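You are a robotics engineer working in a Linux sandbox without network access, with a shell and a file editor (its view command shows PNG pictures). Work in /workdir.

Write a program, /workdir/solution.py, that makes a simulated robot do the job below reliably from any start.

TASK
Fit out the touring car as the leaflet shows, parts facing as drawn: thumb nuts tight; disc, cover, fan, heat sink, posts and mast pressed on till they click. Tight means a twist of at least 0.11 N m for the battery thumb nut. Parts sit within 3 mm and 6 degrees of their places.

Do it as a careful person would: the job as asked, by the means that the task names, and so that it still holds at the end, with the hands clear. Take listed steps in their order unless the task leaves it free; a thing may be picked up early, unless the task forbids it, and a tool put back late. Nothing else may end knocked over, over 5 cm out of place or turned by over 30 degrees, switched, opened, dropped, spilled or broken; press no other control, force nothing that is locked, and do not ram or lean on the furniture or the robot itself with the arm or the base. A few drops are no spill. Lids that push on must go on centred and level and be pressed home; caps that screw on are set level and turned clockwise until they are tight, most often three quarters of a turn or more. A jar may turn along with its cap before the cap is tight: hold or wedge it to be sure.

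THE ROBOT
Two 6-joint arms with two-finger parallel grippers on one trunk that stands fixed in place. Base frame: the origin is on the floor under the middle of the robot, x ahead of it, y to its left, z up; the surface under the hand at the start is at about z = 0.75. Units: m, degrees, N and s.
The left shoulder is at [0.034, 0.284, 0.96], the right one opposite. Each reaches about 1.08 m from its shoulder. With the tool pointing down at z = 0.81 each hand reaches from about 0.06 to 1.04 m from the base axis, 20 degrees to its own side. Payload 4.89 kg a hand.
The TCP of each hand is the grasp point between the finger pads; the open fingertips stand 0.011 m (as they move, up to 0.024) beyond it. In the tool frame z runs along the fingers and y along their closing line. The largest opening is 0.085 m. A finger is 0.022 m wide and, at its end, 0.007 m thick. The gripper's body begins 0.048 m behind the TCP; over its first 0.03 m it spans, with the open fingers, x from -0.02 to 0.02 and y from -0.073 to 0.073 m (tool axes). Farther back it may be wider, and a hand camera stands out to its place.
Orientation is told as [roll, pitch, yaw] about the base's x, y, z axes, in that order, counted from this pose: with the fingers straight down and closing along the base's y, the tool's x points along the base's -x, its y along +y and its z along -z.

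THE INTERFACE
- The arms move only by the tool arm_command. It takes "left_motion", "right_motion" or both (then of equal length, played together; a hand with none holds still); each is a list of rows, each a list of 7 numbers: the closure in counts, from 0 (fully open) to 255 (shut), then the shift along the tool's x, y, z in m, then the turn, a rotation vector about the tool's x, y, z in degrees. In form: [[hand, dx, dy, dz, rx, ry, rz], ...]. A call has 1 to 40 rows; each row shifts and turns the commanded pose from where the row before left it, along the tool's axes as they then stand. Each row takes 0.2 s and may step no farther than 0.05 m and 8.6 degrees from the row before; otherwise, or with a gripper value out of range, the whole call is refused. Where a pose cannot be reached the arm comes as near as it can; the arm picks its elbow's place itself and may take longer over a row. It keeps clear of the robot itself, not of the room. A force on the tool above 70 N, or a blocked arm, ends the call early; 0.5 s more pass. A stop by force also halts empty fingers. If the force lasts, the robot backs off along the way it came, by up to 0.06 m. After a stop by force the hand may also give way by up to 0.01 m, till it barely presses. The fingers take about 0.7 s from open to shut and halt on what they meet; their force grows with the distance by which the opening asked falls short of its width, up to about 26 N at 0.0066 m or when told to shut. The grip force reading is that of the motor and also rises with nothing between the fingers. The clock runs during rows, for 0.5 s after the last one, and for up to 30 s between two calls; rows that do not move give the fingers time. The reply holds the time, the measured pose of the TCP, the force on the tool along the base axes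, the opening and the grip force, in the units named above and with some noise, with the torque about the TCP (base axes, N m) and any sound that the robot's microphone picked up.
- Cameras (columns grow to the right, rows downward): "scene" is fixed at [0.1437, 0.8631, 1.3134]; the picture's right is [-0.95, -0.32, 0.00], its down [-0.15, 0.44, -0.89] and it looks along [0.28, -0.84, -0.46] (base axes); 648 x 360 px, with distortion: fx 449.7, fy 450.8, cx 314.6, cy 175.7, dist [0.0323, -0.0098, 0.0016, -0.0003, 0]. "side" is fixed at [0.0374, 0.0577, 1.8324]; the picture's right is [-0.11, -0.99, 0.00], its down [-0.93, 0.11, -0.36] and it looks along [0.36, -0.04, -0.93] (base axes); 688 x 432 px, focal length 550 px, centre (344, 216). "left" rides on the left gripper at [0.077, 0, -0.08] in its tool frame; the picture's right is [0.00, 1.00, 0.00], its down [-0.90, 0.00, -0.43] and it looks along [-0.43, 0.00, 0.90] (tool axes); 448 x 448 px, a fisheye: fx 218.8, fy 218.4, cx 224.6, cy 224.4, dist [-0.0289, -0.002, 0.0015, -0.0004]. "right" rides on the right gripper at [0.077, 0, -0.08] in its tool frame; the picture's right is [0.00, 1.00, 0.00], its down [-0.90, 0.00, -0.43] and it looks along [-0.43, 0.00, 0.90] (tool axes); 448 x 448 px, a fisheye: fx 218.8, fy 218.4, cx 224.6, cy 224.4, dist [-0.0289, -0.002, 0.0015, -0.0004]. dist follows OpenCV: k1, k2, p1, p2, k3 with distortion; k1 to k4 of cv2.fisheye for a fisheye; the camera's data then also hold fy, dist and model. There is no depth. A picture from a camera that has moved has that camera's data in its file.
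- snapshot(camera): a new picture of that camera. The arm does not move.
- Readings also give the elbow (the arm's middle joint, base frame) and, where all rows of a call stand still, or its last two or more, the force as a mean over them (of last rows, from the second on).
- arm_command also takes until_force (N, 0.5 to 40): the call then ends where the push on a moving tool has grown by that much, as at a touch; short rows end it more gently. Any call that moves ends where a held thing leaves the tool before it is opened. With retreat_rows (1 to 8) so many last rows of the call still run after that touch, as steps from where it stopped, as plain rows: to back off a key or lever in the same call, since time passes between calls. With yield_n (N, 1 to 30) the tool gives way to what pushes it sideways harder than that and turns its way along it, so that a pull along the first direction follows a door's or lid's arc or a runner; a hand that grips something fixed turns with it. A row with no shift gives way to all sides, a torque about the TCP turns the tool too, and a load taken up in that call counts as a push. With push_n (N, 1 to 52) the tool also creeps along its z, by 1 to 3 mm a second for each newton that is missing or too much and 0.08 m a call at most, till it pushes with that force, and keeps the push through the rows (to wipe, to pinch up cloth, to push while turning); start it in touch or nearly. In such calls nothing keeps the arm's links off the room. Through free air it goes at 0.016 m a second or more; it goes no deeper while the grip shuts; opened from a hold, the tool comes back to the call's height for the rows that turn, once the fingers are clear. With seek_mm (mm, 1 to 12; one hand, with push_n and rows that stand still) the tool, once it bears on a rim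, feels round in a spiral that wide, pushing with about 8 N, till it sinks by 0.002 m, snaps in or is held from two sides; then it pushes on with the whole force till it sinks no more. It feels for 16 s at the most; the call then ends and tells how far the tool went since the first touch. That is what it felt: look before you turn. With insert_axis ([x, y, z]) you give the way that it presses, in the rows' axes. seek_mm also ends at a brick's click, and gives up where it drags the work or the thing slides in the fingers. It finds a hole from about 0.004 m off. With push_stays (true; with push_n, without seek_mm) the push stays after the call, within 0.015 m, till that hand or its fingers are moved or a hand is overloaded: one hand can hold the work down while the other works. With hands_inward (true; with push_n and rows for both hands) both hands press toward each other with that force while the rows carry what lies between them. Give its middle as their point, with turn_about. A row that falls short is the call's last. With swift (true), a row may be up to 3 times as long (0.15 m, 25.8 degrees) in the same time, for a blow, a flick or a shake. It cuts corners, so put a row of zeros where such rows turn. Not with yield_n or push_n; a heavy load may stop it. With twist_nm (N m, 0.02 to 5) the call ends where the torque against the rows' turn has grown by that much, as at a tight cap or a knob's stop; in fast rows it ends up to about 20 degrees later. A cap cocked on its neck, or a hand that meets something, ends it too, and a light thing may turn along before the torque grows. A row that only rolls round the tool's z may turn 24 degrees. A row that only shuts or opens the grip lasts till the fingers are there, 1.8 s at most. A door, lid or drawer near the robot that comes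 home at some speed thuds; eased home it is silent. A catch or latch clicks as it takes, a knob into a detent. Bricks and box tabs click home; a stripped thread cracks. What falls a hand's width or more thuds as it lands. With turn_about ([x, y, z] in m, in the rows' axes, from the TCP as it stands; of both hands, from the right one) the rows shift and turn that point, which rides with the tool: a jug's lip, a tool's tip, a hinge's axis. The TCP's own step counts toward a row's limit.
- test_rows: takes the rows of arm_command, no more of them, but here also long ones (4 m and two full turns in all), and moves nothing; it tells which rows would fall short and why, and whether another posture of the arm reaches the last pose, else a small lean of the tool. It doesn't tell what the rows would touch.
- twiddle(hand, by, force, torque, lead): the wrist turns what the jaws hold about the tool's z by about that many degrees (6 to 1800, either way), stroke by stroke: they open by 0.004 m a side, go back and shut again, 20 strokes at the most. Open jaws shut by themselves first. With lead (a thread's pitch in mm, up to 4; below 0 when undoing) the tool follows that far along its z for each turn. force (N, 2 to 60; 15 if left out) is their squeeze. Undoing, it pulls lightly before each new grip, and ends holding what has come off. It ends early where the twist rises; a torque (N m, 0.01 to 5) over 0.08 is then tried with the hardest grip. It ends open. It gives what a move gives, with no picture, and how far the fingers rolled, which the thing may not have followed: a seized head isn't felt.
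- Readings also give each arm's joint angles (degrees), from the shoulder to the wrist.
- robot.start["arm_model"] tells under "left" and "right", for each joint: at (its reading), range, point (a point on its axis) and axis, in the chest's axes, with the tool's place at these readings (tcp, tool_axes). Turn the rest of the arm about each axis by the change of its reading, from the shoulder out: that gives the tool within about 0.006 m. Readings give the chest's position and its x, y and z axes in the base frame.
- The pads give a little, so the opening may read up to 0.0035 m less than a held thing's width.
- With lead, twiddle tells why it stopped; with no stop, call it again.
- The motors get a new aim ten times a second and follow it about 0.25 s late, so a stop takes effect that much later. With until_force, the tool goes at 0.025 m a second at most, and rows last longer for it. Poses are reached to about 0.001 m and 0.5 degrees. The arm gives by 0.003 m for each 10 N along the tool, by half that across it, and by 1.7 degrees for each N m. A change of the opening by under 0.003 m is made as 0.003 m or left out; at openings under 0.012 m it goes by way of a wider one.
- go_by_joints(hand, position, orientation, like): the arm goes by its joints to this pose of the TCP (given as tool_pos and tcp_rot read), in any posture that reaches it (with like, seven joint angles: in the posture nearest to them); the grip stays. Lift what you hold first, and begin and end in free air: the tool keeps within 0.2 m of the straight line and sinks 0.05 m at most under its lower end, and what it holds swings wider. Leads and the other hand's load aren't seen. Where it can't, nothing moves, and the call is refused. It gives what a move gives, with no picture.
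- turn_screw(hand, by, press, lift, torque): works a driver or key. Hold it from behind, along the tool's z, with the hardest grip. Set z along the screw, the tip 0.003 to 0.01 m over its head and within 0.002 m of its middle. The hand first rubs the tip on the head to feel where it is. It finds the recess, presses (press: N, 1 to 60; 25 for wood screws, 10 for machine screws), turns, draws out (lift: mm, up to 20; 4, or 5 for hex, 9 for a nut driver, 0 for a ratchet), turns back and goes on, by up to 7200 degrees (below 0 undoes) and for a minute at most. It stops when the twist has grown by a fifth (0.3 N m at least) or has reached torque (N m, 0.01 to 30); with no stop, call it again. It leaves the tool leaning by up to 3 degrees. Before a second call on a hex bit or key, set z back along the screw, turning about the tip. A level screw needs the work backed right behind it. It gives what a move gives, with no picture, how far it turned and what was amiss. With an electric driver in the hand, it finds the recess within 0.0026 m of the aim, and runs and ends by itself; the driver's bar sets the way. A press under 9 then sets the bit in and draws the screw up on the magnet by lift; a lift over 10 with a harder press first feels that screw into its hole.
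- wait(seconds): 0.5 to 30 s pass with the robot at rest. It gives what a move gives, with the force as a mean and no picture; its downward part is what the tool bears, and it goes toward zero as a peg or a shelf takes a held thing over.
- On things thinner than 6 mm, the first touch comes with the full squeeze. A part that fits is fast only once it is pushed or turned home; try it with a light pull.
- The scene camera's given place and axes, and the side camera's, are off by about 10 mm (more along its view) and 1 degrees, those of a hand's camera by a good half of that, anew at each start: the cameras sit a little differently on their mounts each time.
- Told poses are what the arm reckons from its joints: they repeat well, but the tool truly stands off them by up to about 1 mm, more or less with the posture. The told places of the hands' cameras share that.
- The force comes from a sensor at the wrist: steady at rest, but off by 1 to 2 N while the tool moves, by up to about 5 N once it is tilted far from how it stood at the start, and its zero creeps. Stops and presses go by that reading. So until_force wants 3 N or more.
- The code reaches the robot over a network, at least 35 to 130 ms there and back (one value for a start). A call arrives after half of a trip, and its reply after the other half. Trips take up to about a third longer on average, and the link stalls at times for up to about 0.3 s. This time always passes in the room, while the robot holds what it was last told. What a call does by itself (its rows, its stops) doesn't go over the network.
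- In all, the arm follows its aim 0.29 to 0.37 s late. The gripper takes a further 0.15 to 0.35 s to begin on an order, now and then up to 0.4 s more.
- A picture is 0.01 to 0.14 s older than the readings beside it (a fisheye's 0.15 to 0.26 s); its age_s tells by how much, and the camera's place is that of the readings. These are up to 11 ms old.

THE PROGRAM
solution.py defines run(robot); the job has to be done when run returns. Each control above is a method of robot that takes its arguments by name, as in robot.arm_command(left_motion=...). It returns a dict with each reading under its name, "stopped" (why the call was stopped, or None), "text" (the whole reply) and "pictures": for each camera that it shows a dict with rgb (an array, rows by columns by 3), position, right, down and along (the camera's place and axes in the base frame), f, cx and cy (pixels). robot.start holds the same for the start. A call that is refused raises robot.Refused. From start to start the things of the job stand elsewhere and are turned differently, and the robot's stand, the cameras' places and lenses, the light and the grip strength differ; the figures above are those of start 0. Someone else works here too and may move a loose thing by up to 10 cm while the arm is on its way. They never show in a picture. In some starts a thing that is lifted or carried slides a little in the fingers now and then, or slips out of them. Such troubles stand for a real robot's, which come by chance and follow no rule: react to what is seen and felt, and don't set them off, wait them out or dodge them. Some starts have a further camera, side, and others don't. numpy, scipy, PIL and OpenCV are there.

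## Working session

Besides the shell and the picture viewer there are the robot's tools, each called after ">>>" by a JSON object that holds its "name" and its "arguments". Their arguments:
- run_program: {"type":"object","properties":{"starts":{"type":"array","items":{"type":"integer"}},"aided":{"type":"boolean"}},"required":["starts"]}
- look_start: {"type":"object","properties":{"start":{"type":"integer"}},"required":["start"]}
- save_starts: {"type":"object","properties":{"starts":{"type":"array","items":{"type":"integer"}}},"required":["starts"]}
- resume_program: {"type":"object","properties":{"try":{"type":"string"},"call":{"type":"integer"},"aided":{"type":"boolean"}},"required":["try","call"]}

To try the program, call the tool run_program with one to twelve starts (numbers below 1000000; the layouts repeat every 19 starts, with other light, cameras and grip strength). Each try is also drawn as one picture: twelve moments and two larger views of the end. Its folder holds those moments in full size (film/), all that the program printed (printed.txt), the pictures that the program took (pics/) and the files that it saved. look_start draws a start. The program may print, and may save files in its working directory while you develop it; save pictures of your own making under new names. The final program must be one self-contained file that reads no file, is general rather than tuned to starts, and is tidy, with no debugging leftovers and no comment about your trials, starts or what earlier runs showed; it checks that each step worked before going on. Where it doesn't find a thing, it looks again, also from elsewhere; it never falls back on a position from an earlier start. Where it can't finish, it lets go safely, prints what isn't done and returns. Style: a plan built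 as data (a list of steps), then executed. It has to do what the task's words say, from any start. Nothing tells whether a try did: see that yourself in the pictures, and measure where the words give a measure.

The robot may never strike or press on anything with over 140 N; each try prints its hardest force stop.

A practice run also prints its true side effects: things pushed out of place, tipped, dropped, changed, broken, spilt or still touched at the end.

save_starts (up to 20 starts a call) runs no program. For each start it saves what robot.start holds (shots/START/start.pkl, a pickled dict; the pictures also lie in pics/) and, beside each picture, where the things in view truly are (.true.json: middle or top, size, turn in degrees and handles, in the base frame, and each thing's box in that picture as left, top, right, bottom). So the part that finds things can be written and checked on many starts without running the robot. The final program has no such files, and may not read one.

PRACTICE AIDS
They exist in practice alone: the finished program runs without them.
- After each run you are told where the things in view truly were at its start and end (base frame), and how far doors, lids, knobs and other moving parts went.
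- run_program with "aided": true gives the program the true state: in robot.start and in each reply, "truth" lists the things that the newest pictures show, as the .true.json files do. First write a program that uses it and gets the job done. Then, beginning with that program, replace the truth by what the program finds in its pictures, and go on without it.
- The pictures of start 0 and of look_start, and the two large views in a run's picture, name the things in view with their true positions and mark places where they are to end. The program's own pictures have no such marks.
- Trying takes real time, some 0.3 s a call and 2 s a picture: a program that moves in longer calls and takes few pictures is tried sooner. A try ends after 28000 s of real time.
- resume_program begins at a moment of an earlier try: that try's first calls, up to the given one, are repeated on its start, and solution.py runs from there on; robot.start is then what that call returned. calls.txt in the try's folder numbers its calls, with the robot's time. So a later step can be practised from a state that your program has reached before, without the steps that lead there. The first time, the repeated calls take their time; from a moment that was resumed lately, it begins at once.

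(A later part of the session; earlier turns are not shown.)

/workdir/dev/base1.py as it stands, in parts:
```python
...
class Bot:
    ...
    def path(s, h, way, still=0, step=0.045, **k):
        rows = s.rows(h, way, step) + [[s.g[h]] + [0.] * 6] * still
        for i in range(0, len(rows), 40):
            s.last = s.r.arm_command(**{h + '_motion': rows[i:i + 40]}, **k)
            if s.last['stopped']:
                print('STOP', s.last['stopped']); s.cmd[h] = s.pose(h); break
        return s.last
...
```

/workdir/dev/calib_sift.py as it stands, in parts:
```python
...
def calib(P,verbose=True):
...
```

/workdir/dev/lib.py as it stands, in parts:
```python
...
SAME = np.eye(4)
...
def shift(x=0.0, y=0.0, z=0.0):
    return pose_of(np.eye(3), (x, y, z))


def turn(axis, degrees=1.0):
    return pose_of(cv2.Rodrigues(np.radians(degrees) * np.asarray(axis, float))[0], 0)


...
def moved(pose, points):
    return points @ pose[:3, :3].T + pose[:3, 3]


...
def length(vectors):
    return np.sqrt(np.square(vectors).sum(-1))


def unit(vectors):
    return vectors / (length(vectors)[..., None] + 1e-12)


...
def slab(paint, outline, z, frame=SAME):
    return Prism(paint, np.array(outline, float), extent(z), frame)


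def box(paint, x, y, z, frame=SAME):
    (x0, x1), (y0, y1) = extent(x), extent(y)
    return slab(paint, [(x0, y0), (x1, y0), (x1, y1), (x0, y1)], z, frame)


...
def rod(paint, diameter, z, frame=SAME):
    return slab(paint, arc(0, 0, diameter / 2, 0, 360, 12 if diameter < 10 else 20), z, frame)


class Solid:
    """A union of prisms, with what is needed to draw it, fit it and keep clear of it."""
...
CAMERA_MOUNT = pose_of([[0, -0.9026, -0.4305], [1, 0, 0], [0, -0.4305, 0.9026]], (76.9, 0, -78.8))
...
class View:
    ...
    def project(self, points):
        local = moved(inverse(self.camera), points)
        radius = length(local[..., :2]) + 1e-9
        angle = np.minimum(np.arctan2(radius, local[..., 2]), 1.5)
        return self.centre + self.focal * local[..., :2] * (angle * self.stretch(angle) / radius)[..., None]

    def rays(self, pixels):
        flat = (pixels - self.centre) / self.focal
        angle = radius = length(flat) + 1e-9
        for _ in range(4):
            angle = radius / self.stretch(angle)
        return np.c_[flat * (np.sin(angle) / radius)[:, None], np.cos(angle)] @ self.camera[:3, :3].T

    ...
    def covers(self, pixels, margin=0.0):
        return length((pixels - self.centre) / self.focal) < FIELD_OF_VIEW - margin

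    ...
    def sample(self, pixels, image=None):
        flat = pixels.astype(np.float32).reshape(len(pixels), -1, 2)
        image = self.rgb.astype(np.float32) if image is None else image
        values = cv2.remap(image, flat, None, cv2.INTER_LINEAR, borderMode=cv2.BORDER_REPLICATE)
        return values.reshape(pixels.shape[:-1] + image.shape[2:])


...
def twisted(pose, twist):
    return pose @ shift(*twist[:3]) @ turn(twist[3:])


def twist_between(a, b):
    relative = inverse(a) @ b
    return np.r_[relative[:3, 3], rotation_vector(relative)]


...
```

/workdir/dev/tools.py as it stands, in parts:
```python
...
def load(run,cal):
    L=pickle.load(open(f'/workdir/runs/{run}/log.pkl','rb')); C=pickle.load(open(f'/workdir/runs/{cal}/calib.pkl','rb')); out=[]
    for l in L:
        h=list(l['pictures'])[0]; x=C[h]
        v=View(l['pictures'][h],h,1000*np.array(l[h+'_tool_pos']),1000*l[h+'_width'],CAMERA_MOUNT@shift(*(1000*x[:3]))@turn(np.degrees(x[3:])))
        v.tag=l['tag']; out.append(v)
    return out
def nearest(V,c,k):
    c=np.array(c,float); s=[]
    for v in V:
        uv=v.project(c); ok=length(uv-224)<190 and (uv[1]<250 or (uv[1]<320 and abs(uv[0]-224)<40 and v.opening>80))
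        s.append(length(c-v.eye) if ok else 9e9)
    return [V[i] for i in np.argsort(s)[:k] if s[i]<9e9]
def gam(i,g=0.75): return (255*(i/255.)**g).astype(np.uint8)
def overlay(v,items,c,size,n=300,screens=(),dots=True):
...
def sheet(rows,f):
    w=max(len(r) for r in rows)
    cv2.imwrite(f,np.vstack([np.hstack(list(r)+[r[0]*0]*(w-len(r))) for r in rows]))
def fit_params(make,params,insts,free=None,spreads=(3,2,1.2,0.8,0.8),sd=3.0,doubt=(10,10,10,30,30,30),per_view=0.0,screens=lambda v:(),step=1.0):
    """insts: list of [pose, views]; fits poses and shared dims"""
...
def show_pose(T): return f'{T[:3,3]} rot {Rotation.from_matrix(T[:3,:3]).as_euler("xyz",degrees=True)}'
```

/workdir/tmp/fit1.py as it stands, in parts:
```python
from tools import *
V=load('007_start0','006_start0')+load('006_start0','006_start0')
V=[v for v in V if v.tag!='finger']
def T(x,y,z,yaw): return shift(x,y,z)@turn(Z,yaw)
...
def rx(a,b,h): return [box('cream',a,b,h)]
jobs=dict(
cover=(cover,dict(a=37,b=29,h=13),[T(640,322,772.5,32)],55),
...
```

View /workdir/tmp/a.png

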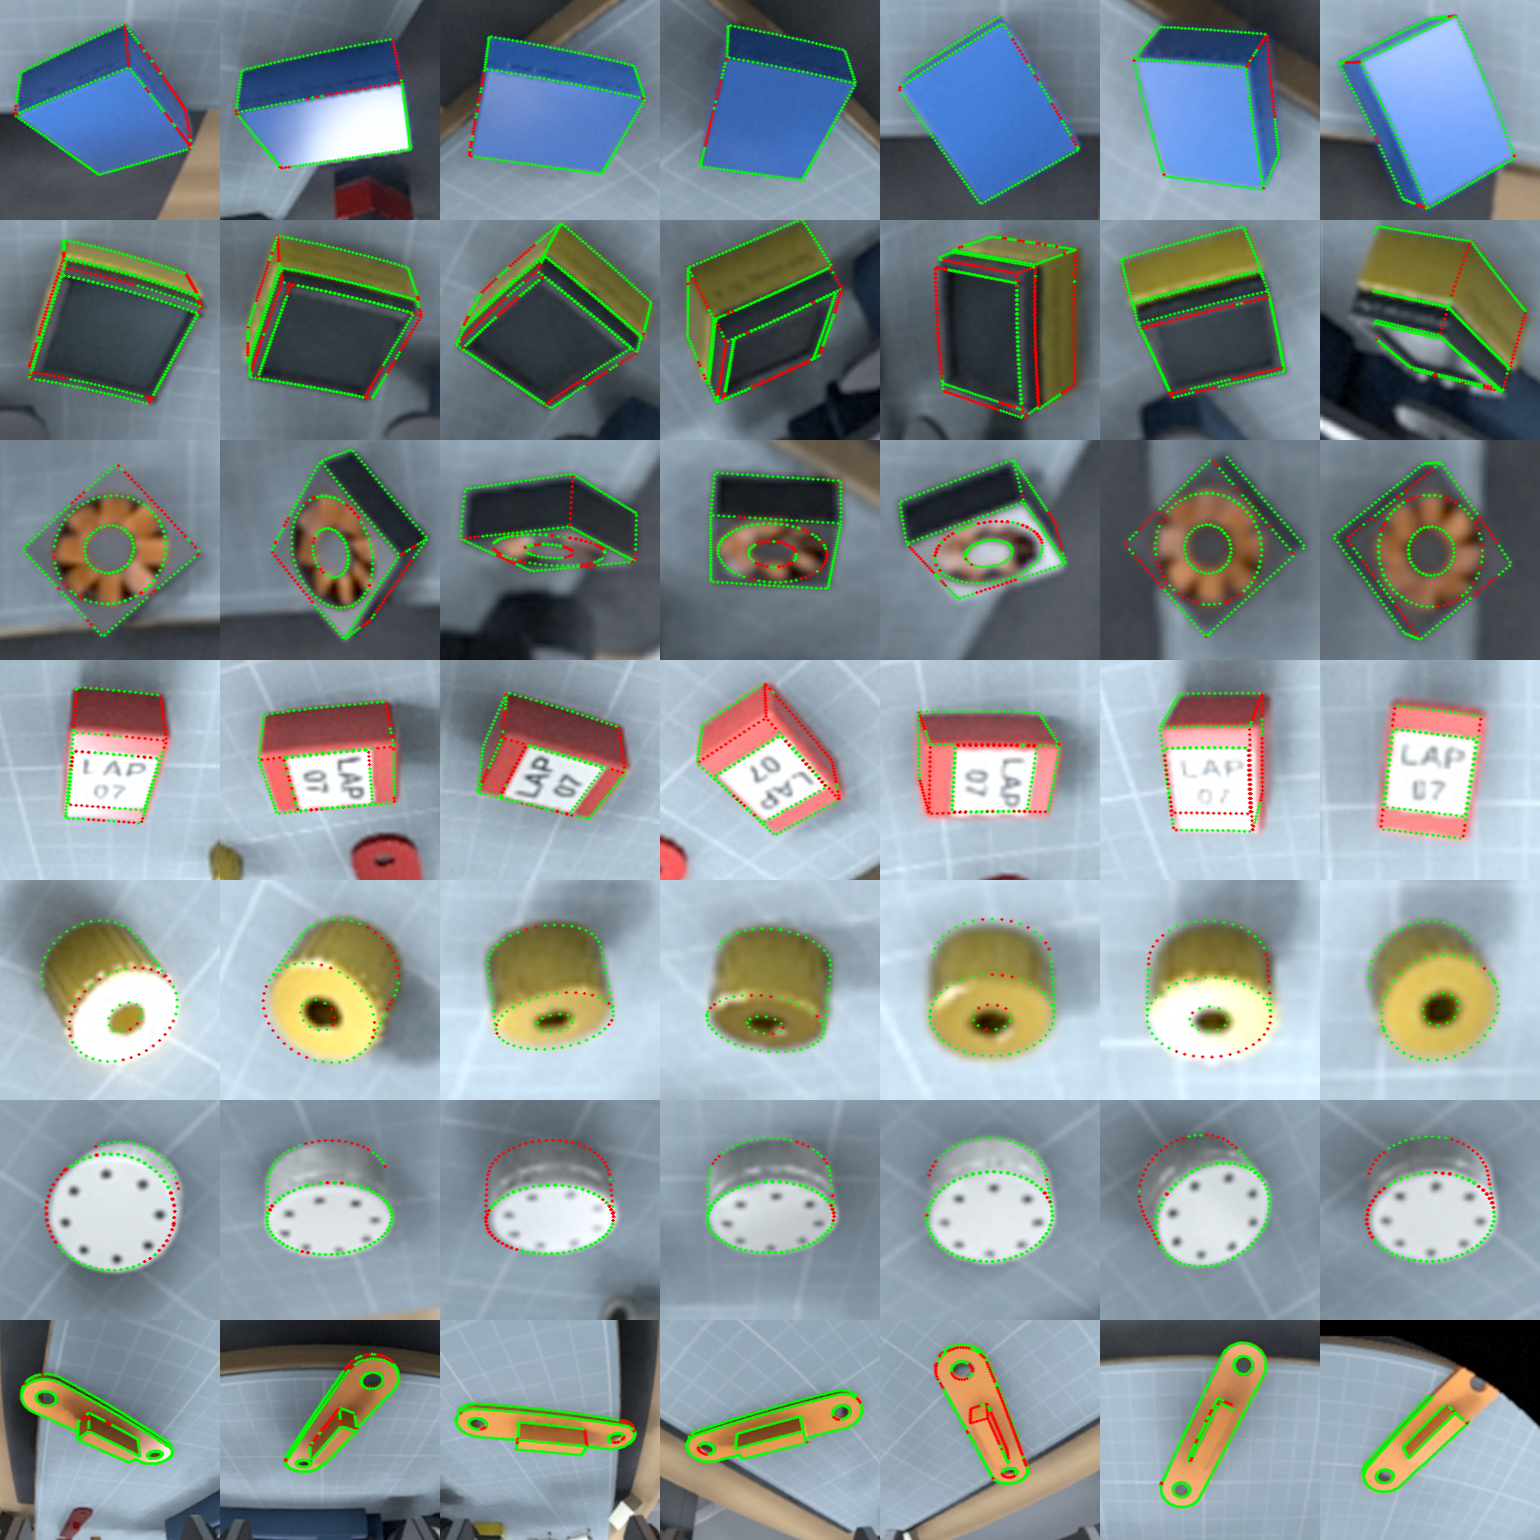

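```bash
cd /workdir; cat >> tmp/fit1.py <<'EOF'
EOF
python3 - <<'EOF'
s=open('/workdir/tmp/fit1.py').read()
s=s.replace("jobs=dict(","""def foam(h,x0,x1,y1,cx,cy,r,hx,a1): return [slab('foam',[(x1,-y1),(x1,y1)]+arc(cx,cy,r,a1,180,5)+arc(cx,-cy,r,180,360-a1,5),h)]+[rod('hole',7,(h/2,h/2+.05),shift(hx,k*30)) for k in (1,-1)]
jobs=dict(
foam=(foam,dict(h=18,x0=-18,x1=18,y1=28,cx=-6,cy=54,r=12,hx=-4,a1=25),[T(644,64,775,-4)],150),
battery=(battery,dict(a=96,b=47,h=25,la=80,lb=38,w0=-38,w1=-6,wb=31),[T(308,-175,770,81)@turn(X,-21)],120),
rx=(rx,dict(a=30,b=22,h=16),[T(311,286,765,150)@turn(Y,90)],50),
""")
open('/workdir/tmp/fit1.py','w').write(s)
EOF
./py tmp/fit1.py strap servo sink motor post mast foam battery rx
```

```text
strap L=135.14 w=17.70 t=2.54 ra=6.69 rb=54.27 h=11.43 s=118.13 d=5.09
    [382.84 -99.91 772.14] rot [-0.21 -1.25 -0.11]
servo a=39.13 b=18.94 z1=-12.47 z2=4.33 z3=12.10 sx=9.52 d=15.33? z4=15.27 d2=4.55
    [689.17 243.58 770.46] rot [  0.62   0.52 147.81]
sink a=34.24 b=25.22 h=17.41
    [ 678.69 -312.57  756.77] rot [0.15 1.42 4.02]
motor d=34.84 y0=-29.23? y1=-22.27? y2=-13.32? y3=12.13? y4=19.34? d2=34.51 p0=24.27? p1=30.09? d3=9.93?
    [ 356.81 -333.43  783.71] rot [ 0.1  -2.95 85.48]
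post d=12.89 z0=21.73 z1=-7.89 d2=6.88 z2=10.34 z3=12.40 d3=13.53
    [449.53 379.74 772.71] rot [88.79 27.7  -7.83]
mast d=11.39 z1=15.44 d2=2.92 z2=68.96? d3=3.21 z3=74.51?
    [ 435.42 -329.39  765.42] rot [-0.22 -0.11 30.22]
foam h=17.34? x0=-18.00? x1=19.18? y1=24.74? cx=-4.56? cy=53.02 r=12.61 hx=-6.62? a1=24.60?
    [642.96  63.57 774.23] rot [-0.06 -1.39 -3.74]
battery a=93.45 b=46.01 h=24.23 la=78.38 lb=38.34 w0=-36.83 w1=-3.72 wb=31.30
    [ 306.7  -174.77  769.84] rot [-23.05   0.14  80.55]
rx a=29.25 b=21.57 h=15.49
    [311.18 285.55 764.92] rot [-90.7   89.67  59.33]
```

View /workdir/tmp/a.png

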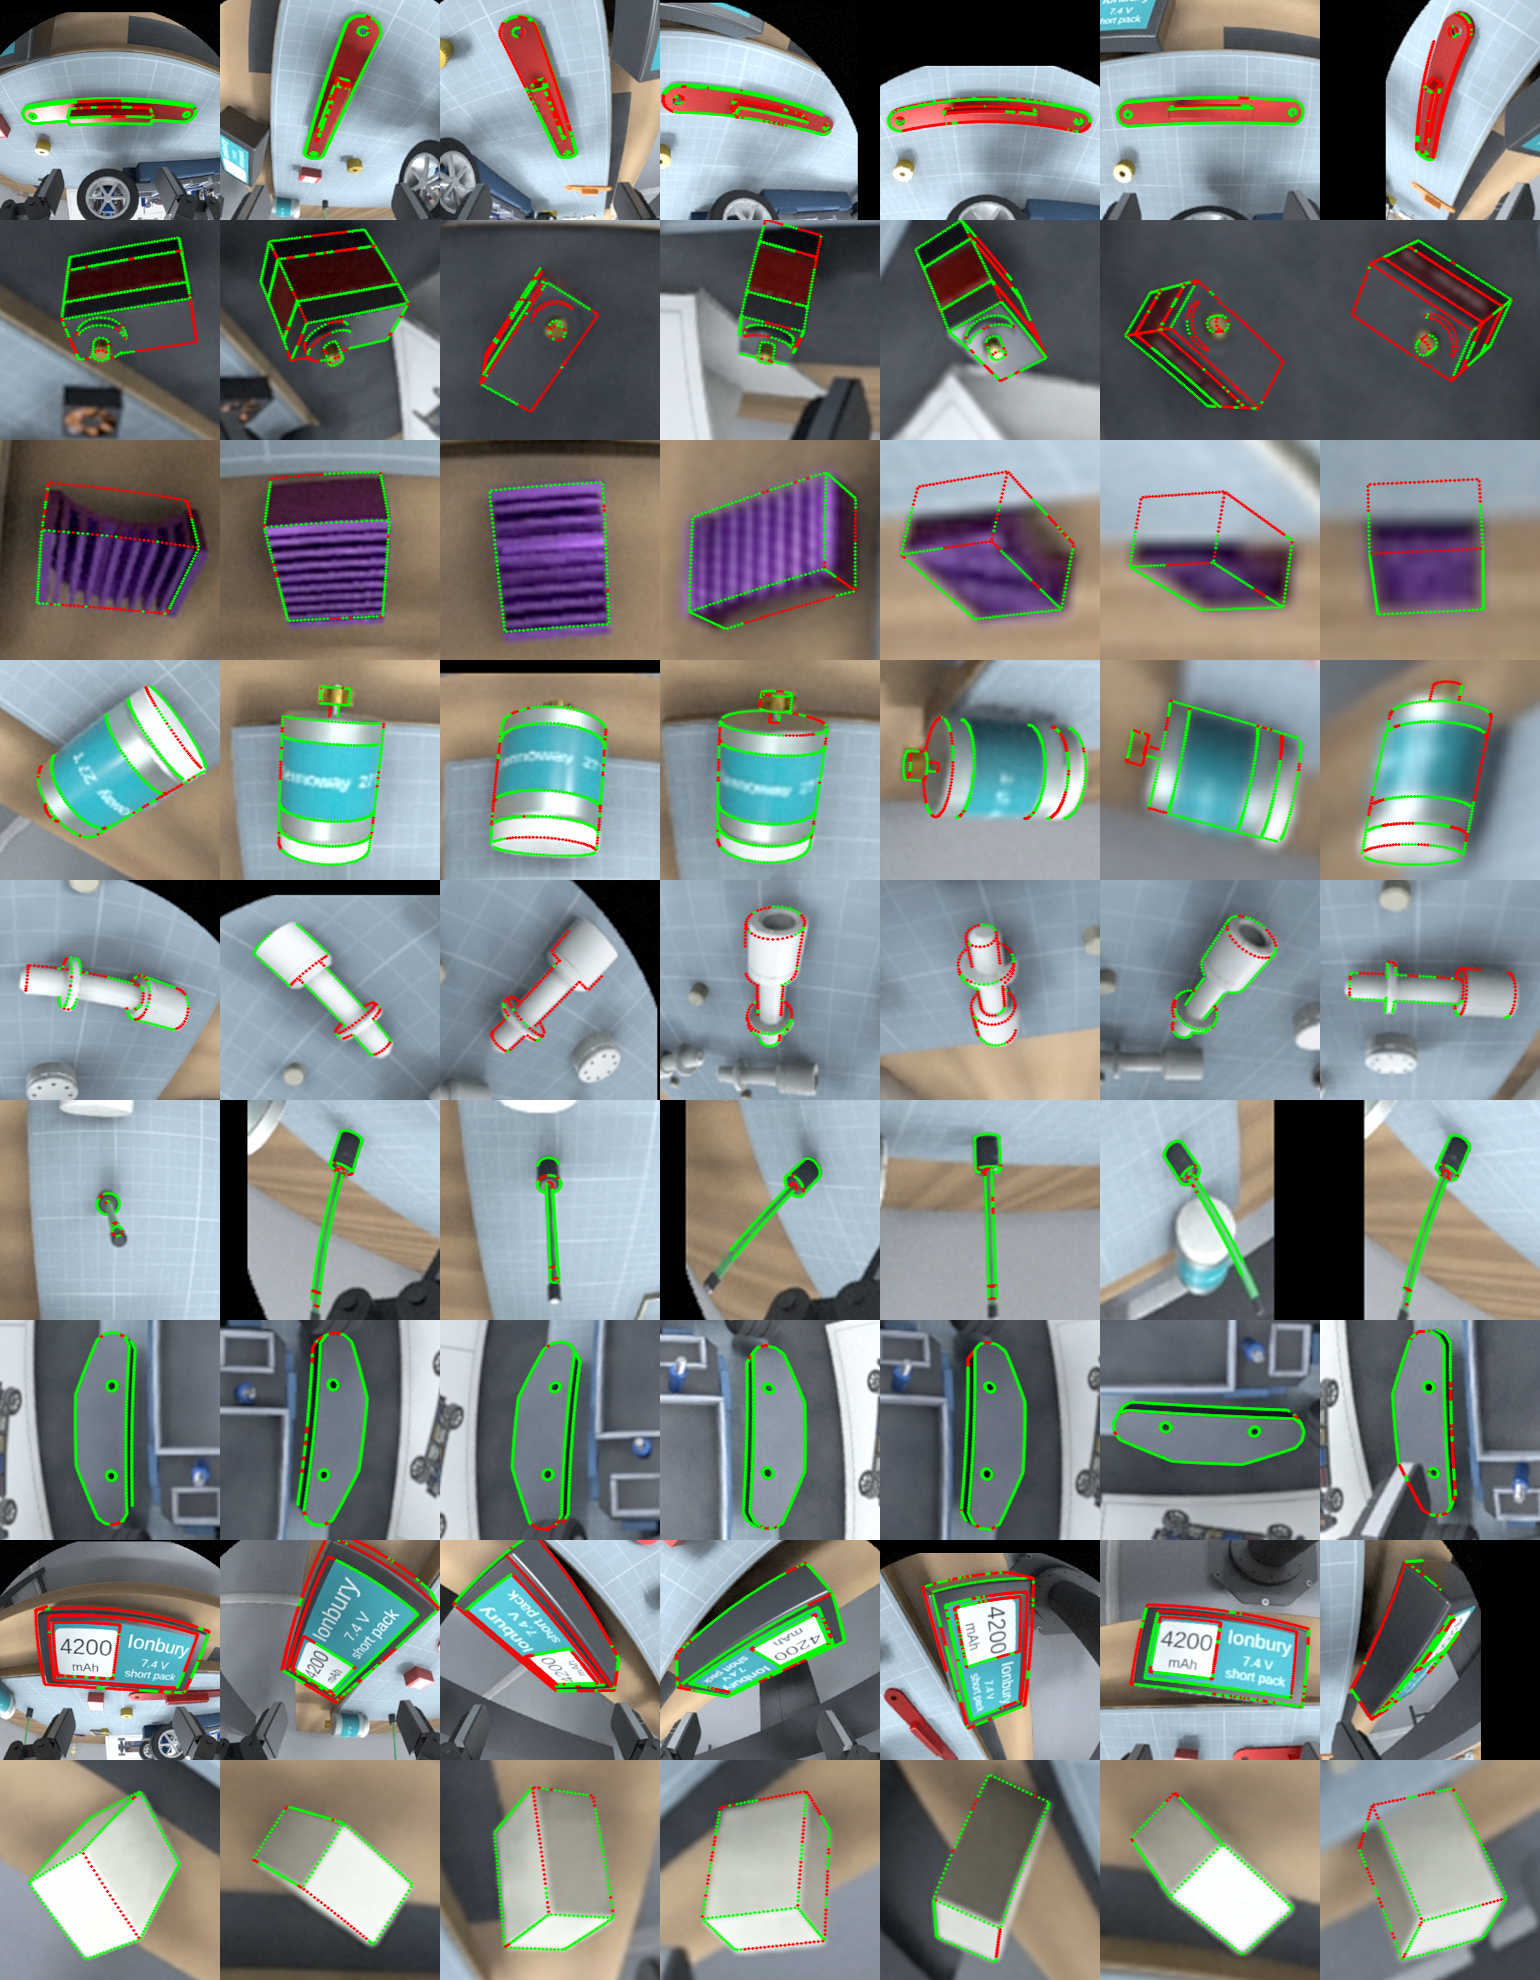

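```bash
cd /workdir; cat > tmp/t.py <<'EOF'
from tools import *
from scipy.optimize import least_squares
V=load('007_start0','006_start0')+load('006_start0','006_start0')
mask=np.zeros((448,448),np.uint8); cv2.circle(mask,(224,224),210,255,-1); mask[250:,:160]=0; mask[250:,290:]=0; mask[340:]=0
sift=cv2.SIFT_create(1500,3,0.015,10,1.6,enable_precise_upscale=True); bf=cv2.BFMatcher(); out={}
for h in ('left','right'):
    P=[v for v in V if v.side==h and v.tag!='finger']; F=[]
    for v in P:
        k,d=sift.detectAndCompute(cv2.cvtColor(v.rgb,cv2.COLOR_RGB2GRAY),mask); F.append((np.array([a.pt for a in k]),d))
    I=[];J=[];A=[];B=[]
    for i in range(len(P)):
        for j in range(i):
            if not 30<length(P[i].eye-P[j].eye)<220: continue
            for m,n in bf.knnMatch(F[i][1],F[j][1],k=2):
                if m.distance<0.65*n.distance: I.append(i);J.append(j);A.append(F[i][0][m.queryIdx]);B.append(F[j][0][m.trainIdx])
    I,J,A,B=map(np.array,(I,J,A,B)); Tl=np.array([v.tool for v in P])
    import copy
    def res(x):
        u=copy.copy(P[0]); u.tool=SAME; u.mount=SAME
        if len(x)>6: u.focal=u.focal*(1+x[6]/100); u.centre=u.centre+x[7:9]
        C=Tl@twisted(CAMERA_MOUNT,x[:6]); R=C[:,:3,:3]; c=C[:,:3,3]
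        a=np.einsum('nij,nj->ni',R[I],u.rays(A)); b=np.einsum('nij,nj->ni',R[J],u.rays(B)); t=unit(c[I]-c[J])
        return 219*(np.cross(a,b)*t).sum(1)/np.sqrt((np.cross(a,t)**2).sum(1)+(np.cross(b,t)**2).sum(1))
    x=twist_between(CAMERA_MOUNT,P[0].mount); print(x)
    for s in (1.5,0.5): x=least_squares(res,x,loss='cauchy',f_scale=s).x
    e=res(x); print(h,x,len(e),(abs(e)<1.2).sum(),e[abs(e)<1.2].std())
    x2=least_squares(res,np.r_[x,0,0,0],loss='cauchy',f_scale=0.5).x; e=res(x2); print('   ',x2,(abs(e)<1.2).sum(),e[abs(e)<1.2].std())
    out[h]=np.r_[x[:3]/1000,np.radians(x[3:])]
pickle.dump(out,open('runs/007_start0/calib.pkl','wb'))
EOF
./py tmp/t.py; sed -i "s/'006_start0')+load('006_start0','006_start0')/'007_start0')+load('006_start0','007_start0')/" tmp/fit1.py; ./py tmp/fit1.py strap battery plate cover rx
```

```text
[-5.13 -6.89 -2.98  0.33  0.    0.37]
left [-5.41 -6.51 -4.    0.32  0.04  0.39] 16750 9525 0.37257040992463897
    [-5.41 -6.37 -4.51  0.26  0.1   0.41  0.25  0.24  0.34] 9520 0.37186428348507866
[-1.03  4.97  2.44 -0.39  0.42  0.63]
right [-1.45  5.49  0.5  -0.41  0.46  0.68] 17520 11234 0.36908730761098274
    [-1.42  5.54  0.35 -0.43  0.53  0.68  0.07  0.26  0.14] 11233 0.3691856598946006
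strap L=137.29 w=17.95 t=2.73 ra=7.07 rb=55.19 h=11.57 s=120.00 d=5.40
    [382.71 -99.97 772.11] rot [-0.15 -1.17 -0.1 ]
battery a=93.58 b=45.55 h=24.63 la=79.63 lb=35.93 w0=-37.35 w1=-3.83 wb=28.87
    [ 307.45 -174.76  771.06] rot [-20.7    0.09  80.53]
plate L=77.70 w=18.17 t=2.68 ra=6.56 rb=27.00 h=11.34 s=59.91 d=7.26
    [370.08  78.04 772.62] rot [ 0.01 -0.09 64.98]
cover a=36.66 b=28.80 h=12.81
    [640.22 322.1  772.87] rot [-0.05 -0.33 31.93]
rx a=29.36 b=21.69 h=15.60
    [311.07 285.87 765.42] rot [-115.36   89.68   34.78]
```

```bash
cd /workdir; cat > tmp/fit2.py <<'EOF'
from tools import *
import copy
V=load('006_start0','007_start0')+load('007_start0','007_start0')
def tipz(w): return 11+np.sqrt(57.5**2-(w/2-5.7)**2)-44
rows=[]
for h in ('left','right'):
    F=[v for v in V if v.side==h and v.tag=='finger'][:4]
    O=[v for v in V if v.side==h and v.tag not in('finger','car','calib')][::3]
    row=[]
    for vs in [O]+[[f] for f in F[1:]]:
        w=vs[0].opening; us=[]
        for v in vs:
            u=copy.copy(v); u.tool=SAME; us.append(u)
        def pads(x0,x1,g,t,z0,z1,dy): return [box('pad',(x0,x1),(dy+k*(w/2+g),dy+k*(w/2+t)),(tipz(w)+z0,tipz(w)+z1)) for k in (1,-1)]
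        insts=[[SAME,us]]; print(h,w,end=' ')
        scr=lambda v:[(Solid([box('a',(0,30),300,(-100,tipz(w)-42+12),SAME)]),shift(12.5))]
        P,S=fit_params(pads,dict(x0=-11,x1=11,g=0,t=7.5,z0=-37.5,z1=0,dy=0),insts,free=['x0','g','t','z1','dy','x1'] if len(vs)>1 else ['g','t','z1','dy'],doubt=(.001,)*6,screens=scr,spreads=(1.5,1,0.8,.8),sd=1)
        if len(row)<2: row+=[overlay(us[0],[(S,SAME)],[0,k*w/2,0],55,300,scr(0)) for k in (1,-1)]
        elif len(row)<5: row+=[overlay(us[0],[(S,SAME)],[0,0,0],70,300,scr(0))]
    rows.append(row)
sheet(rows,'tmp/a.png')
EOF
./py tmp/fit2.py
```

```text
left 85.1 x0=-11.00? g=0.00? t=7.50? z1=0.00? dy=0.00? x1=11.00?
left 52.400000000000006 g=0.00? t=7.50? z1=0.00? dy=0.00?
left 28.299999999999997 g=0.00? t=7.50? z1=0.00? dy=0.00?
left 13.2 g=0.00? t=7.50? z1=0.00? dy=0.00?
right 85.1 x0=-11.00? g=0.00? t=7.50? z1=0.00? dy=0.00? x1=11.00?
right 52.1 g=0.00? t=7.50? z1=0.00? dy=0.00?
right 28.0 g=0.00? t=7.50? z1=0.00? dy=0.00?
right 13.2 g=0.00? t=7.50? z1=0.00? dy=0.00?
```

View /workdir/tmp/a.png

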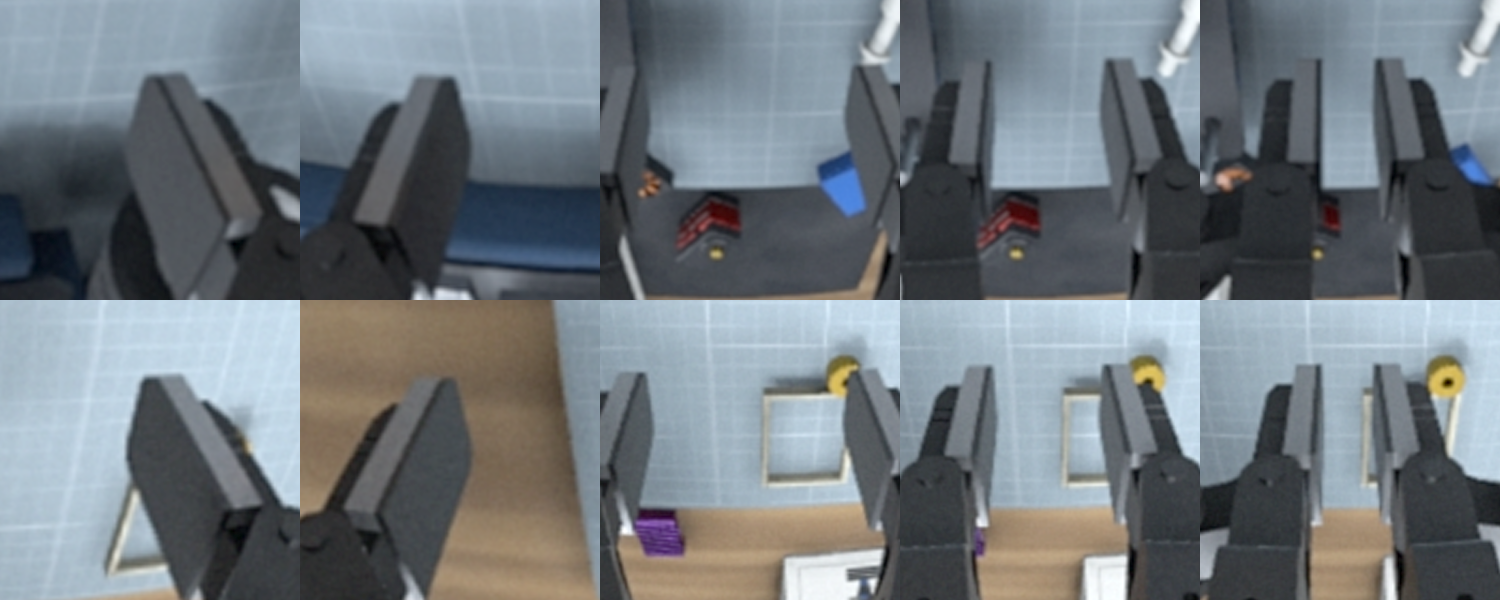

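```bash
cd /workdir; cat > tmp/fit2.py <<'EOF'
from tools import *
import copy
V=load('006_start0','007_start0')+load('007_start0','007_start0')
def tipz(w): return 11+np.sqrt(57.5**2-(w/2-5.7)**2)-44
rows=[]
for h in ('left','right'):
    F=[v for v in V if v.side==h and v.tag=='finger'][:4]
    O=[v for v in V if v.side==h and v.tag not in('finger','car','calib')][::3]
    row=[]
    for vs in [O]+[[f] for f in F[1:]]:
        w=vs[0].opening; us=[]
        for v in vs:
            u=copy.copy(v); u.tool=SAME; us.append(u)
        def pads(x0,x1,g,t,z0,z1,dy,bx,bt,bz): return [box('pad',(x0,x1),(dy+k*(w/2+g),dy+k*(w/2+t)),(tipz(w)+z0,tipz(w)+z1)) for k in (1,-1)]+[box('back',bx,(dy+k*(w/2+t),dy+k*(w/2+bt)),(tipz(w)+z0,tipz(w)+bz)) for k in (1,-1)]
        insts=[[SAME,us]]; print(h,w,end=' ')
        G=Solid([box('a',39,(k*(w/2+4),k*(w/2+20)),(-100,tipz(w)-38),SAME) for k in(1,-1)])
        scr=lambda v:[(G,SAME)]
        P,S=fit_params(pads,dict(x0=-11,x1=11,g=0,t=7.5,z0=-37.5,z1=0,dy=0,bx=15,bt=13,bz=-7),insts,free=['x0','g','t','z1','dy','x1','bt','bz'] if len(vs)>1 else ['g','t','z1','dy','bt','bz'],doubt=(.001,)*6,screens=scr,spreads=(1.5,1,0.8,.8),sd=1)
        if len(row)<2: row+=[overlay(us[0],[(S,SAME)],[0,k*w/2,0],55,300,scr(0)) for k in (1,-1)]
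        elif len(row)<5: row+=[overlay(us[0],[(S,SAME)],[0,0,0],70,300,scr(0))]
    rows.append(row)
sheet(rows,'tmp/a.png')
EOF
./py tmp/fit2.py
```

```text
left 85.1 x0=-11.20 g=0.30 t=7.02 z1=-0.28 dy=0.24 x1=10.53 bt=12.92 bz=-7.72
left 52.400000000000006 g=0.01 t=6.60 z1=-0.30? dy=0.15 bt=12.97 bz=-7.58?
left 28.299999999999997 g=0.07 t=6.67 z1=-0.30? dy=0.15 bt=13.14 bz=-7.60?
left 13.2 g=0.08 t=6.74 z1=-3.47 dy=0.11 bt=13.23 bz=-7.68
right 85.1 x0=-11.32 g=0.30 t=7.01 z1=-0.04 dy=0.14 x1=10.57 bt=12.91 bz=-7.78
right 52.1 g=0.08 t=6.65 z1=-0.56? dy=0.09 bt=13.02 bz=-7.67?
right 28.0 g=0.19 t=6.76 z1=-0.27? dy=0.08 bt=13.26 bz=-7.78?
right 13.2 g=0.06 t=6.65 z1=-3.84 dy=0.09 bt=13.23 bz=-7.69?
```

View /workdir/tmp/a.png

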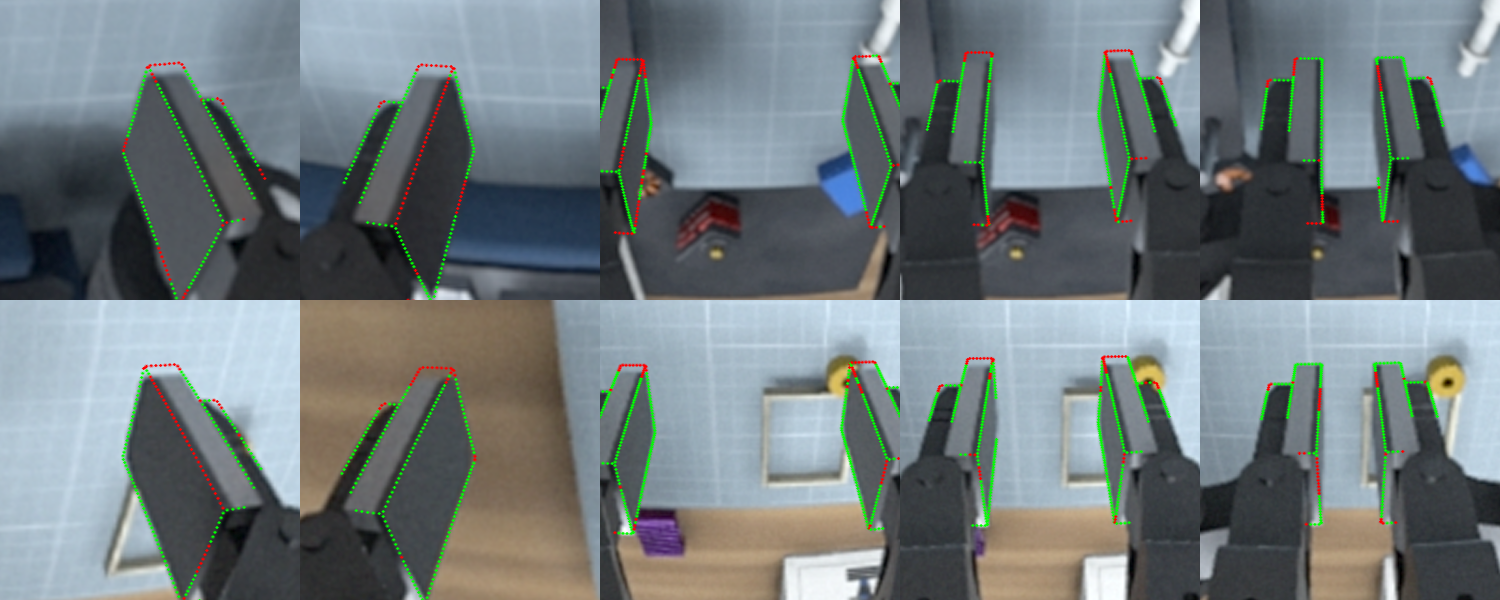

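```bash
cd /workdir; cat > tmp/fit3.py <<'EOF'
from tools import *
V=[v for v in load('006_start0','007_start0')+load('007_start0','007_start0') if v.tag=='car']
def tipz(w): return 11+np.sqrt(57.5**2-(w/2-5.7)**2)-44
G=Solid([box('a',24,(k*41,k*58),(-30,12)) for k in(1,-1)]+[box('a',42,(k*25,k*75),(-100,-22)) for k in(1,-1)]+[box('a',44,80,(-100,-45))])
scr=lambda v:[(G,v.tool)]
def bay(cx,cy,a,b,t,z0,z1):
    f=shift(cx,cy); return [box('wall',(k*a/2,k*(a/2+t)),b+2*t,(z0,z1),f) for k in(1,-1)]+[box('wall',a,(k*b/2,k*(b/2+t)),(z0,z1),f) for k in(1,-1)]
B=dict(lap=(84,-34.8,18.4,25),bat=(0,-32,97,48),srv=(71.6,36,41,21),rx=(20.4,35,31,23),esc=(-25,34.6,35,33),mot=(-72.6,31.7,37,51))
par=dict(t=2.5,zd=31,dx0=-98,dx1=99,dy=57,fx=184,fy=30,fz=62,fd=6.5,sx=60,sy=-32,sz=56,sz2=66,sd=9,sd2=4.5,mx=-86,my=-48,mz=39,md=5.5,rx=-146,ry=35,rz0=64,rz=73,rd=6.5,shz=40,shd=5,wx=128.5,wy0=70,wy1=95,wz=52,wd=63,bz=31,bx0=167,bx1=193,px0=-157,px1=-135,py=43)
for k,v in B.items(): par.update({k+'x':v[0],k+'y':v[1],k+'a':v[2],k+'b':v[3],k+'z':37})
def car(**p):
    g=type('P',(),p); L=[]
    for k in B: L+=bay(p[k+'x'],p[k+'y'],p[k+'a'],p[k+'b'],g.t,g.zd,p[k+'z'])
    c=10
    L+=[slab('deck',[(g.dx1,-g.dy+c),(g.dx1,g.dy-c),(g.dx1-c,g.dy),(g.dx0+c,g.dy),(g.dx0,g.dy-c),(g.dx0,-g.dy+c),(g.dx0+c,-g.dy),(g.dx1-c,-g.dy)],(g.zd-2.5,g.zd))]
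    for k in (1,-1):
        L+=[rod('steel',g.fd,(g.bz,g.fz),shift(g.fx,k*g.fy)),rod('blue',g.sd,(g.zd,g.sz),shift(k*g.sx,g.sy)),rod('steel',g.sd2,(g.sz,g.sz2),shift(k*g.sx,g.sy)),rod('steel',g.rd,(g.rz0,g.rz),shift(g.rx,k*g.ry))]
        for j in (1,-1): L+=[rod('tyre',g.wd,(k*g.wy0,k*g.wy1),shift(j*g.wx,0,g.wz)@turn(X,-90))]
    L+=[rod('steel',g.md,(g.zd,g.mz),shift(g.mx,g.my)),rod('blue',g.shd,(-110,110),shift(0,0,g.shz)@turn(Y,90))]
    L+=[box('deck',(g.bx0,g.bx1),84,(g.bz-2.5,g.bz)),box('deck',(g.px0,g.px1),2*g.py,(g.rz0-3,g.rz0))]
    return L
T0=shift(543,25.3,766)@turn(Z,90)
if __name__=='__main__':
    if os.path.exists('tmp/car.pkl'): par,T0=pickle.load(open('tmp/car.pkl','rb'))
    for a in sys.argv[1:]: k,x=a.split('='); par[k]=float(x)
    insts=[[T0,V]]
    P,S=fit_params(car,par,insts,per_view=0.3,doubt=(5,5,.001,.001,.001,2),screens=scr,step=2.5,spreads=(3,2,1.2,.8))
    print(show_pose(insts[0][0])); pickle.dump((P,insts[0][0]),open('tmp/car.pkl','wb')); T0=insts[0][0]
    rows=[]
    for c,sz in (((184,0,45),110),((60,-10,40),110),((-70,0,40),130),((-140,0,60),120)):
        c=moved(T0,np.array(c,float)); vs=nearest(V,c,16); rows.append([overlay(v,[(S,T0)],c,sz,400,scr(v)) for v in (vs[0],vs[3],vs[6],vs[-1])])
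    sheet(rows,'tmp/a.png')
EOF
time ./py tmp/fit3.py
```

```text
t=3.00 zd=35.17 dx0=-100.36 dx1=96.94 dy=57.60 fx=183.97 fy=30.13 fz=59.62 fd=6.32 sx=59.93 sy=-32.96 sz=53.72 sz2=67.76 sd=8.60 sd2=4.30 mx=-86.85 my=-49.18 mz=37.74 md=4.15 rx=-145.75 ry=36.40 rz0=65.35 rz=72.04 rd=7.46 shz=40.25 shd=4.90 wx=127.95 wy0=70.13 wy1=91.09 wz=50.31 wd=63.13 bz=29.10 bx0=167.31 bx1=196.09 px0=-157.74 px1=-136.15 py=40.78 lapx=84.99 lapy=-35.59 lapa=18.38 lapb=25.05 lapz=32.75 batx=-0.01 baty=-33.03 bata=97.39 batb=48.39 batz=35.91 srvx=72.83 srvy=36.69 srva=42.41 srvb=21.72 srvz=39.57 rxx=20.94 rxy=36.10 rxa=31.48 rxb=23.49 rxz=36.26 escx=-24.99 escy=36.10 esca=35.60 escb=33.55 escz=35.03 motx=-72.74 moty=32.69 mota=40.22 motb=52.46 motz=37.40
[543.2   24.99 766.  ] rot [ 0.    0.   89.94]
real	0m11.581s
user	0m11.166s
sys	0m0.393s
```

View /workdir/tmp/a.png

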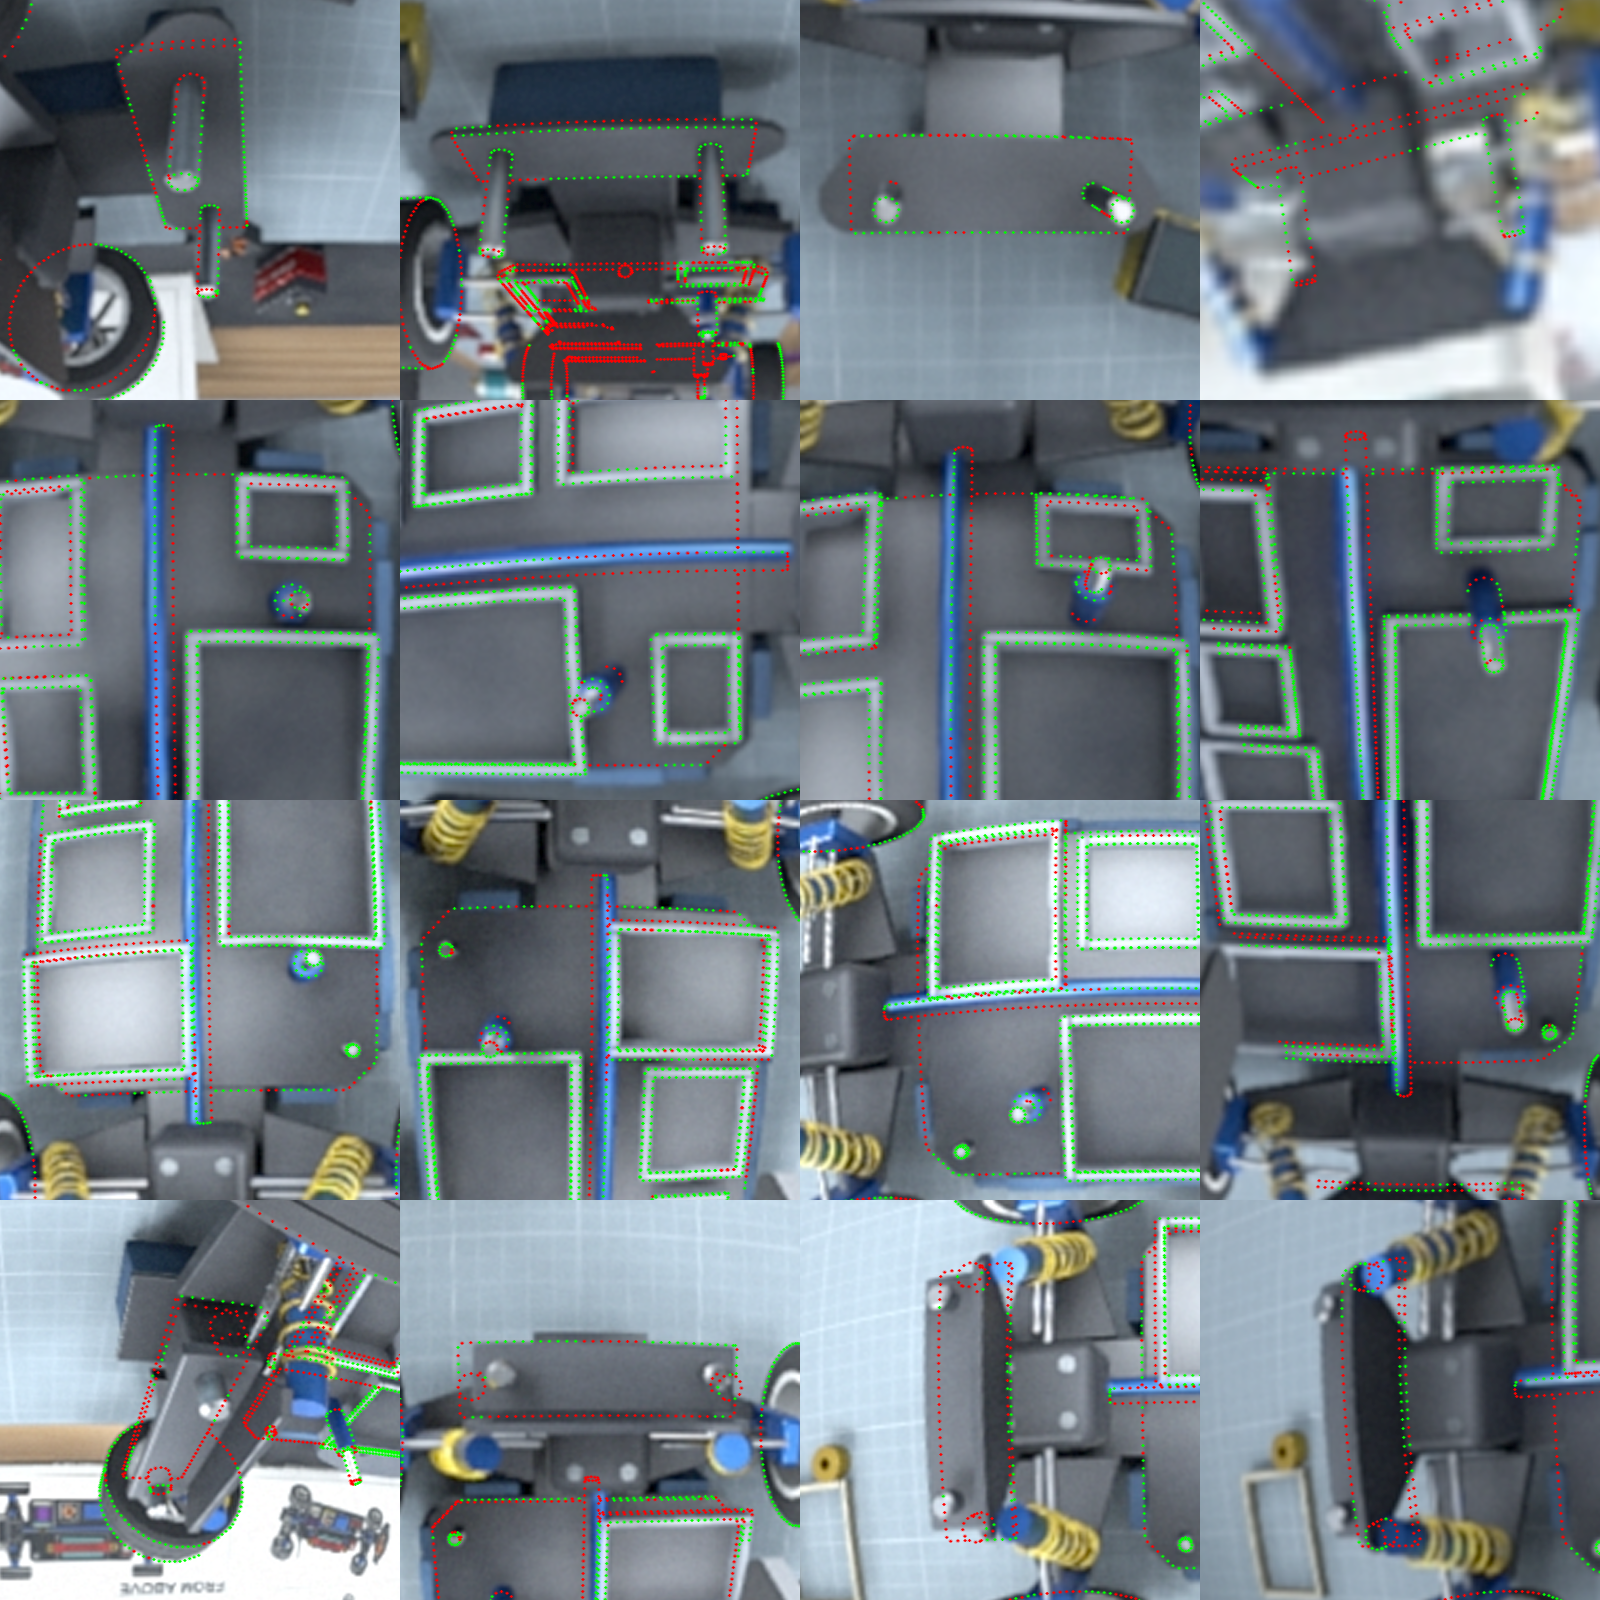

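```bash
cd /workdir; cat > tmp/hm.py <<'EOF'
from tools import *
V=[v for v in load('006_start0','007_start0') if v.tag in('car','calib')]
_,T0=pickle.load(open('tmp/car.pkl','rb'))
xs=np.arange(205,-175,-1.);ys=np.arange(-105,105,1.); Xg,Yg=np.meshgrid(xs,ys); zs=np.arange(0,92,1.5); cost=[];cols=[]
for z in zs:
    P=moved(T0,np.stack([Xg,Yg,0*Xg+z],-1)); C=[];W=[]
    for v in V:
        uv=v.project(P); c=v.sample(uv); d=unit(P-v.eye)
        W.append((d[...,2]<-0.86)*(uv[...,1]<250)*v.covers(uv,0.05)*(200/length(P-v.eye))**2); C.append(np.log(c+20))
    C=np.array(C);W=np.array(W)+1e-6
    H=np.array([c-cv2.GaussianBlur(c,(0,0),4) for c in C])
    m=(H*W[...,None]).sum(0)/W.sum(0)[...,None]
    var=cv2.GaussianBlur((np.square(H-m).sum(-1)*W).sum(0)/W.sum(0),(0,0),1.6); sig=cv2.GaussianBlur(np.square(m).sum(-1),(0,0),1.6)
    cost.append(var/(var+sig+1e-4)); cols.append((C*W[...,None]).sum(0)/W.sum(0)[...,None])
cost=np.array(cost);b=cost.argmin(0);Hh=zs[b];conf=cost.min(0)
col=np.take_along_axis(np.array(cols),b[None,...,None],0)[0]; col=np.clip(np.exp(col)-20,0,255).astype(np.uint8)
hc=cv2.applyColorMap((Hh/92*255).astype(np.uint8),cv2.COLORMAP_TURBO); hc[conf>0.5]=40
k=4; out=[]
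for im in (gam(col[:,:,::-1]),hc):
    im=cv2.resize(im,None,fx=k,fy=k,interpolation=cv2.INTER_NEAREST)
    for x in range(-160,201,20): cv2.putText(im,str(x),(int((205-x)*k)-12,12),0,0.4,(255,255,255)); cv2.line(im,(int((205-x)*k),14),(int((205-x)*k),24),(255,255,255))
    for y in range(-100,101,20): cv2.putText(im,str(y),(0,int((y+105)*k)+4),0,0.4,(255,255,255))
    out.append(im)
for y in range(-95,100,12):
    for x in range(-165,205,12):
        i,j=y+105,205-x; w=conf[i-3:i+4,j-3:j+4]; 
        if w.min()<0.4: cv2.putText(out[1],str(int(Hh[i-3:i+4,j-3:j+4].ravel()[w.argmin()])),(j*k-8,i*k+4),0,0.42,(255,255,255),1,cv2.LINE_AA)
cv2.imwrite('tmp/a.png',np.vstack(out))
EOF
time ./py tmp/hm.py
```

```text
real	0m47.649s
user	0m42.581s
sys	0m4.983s
```

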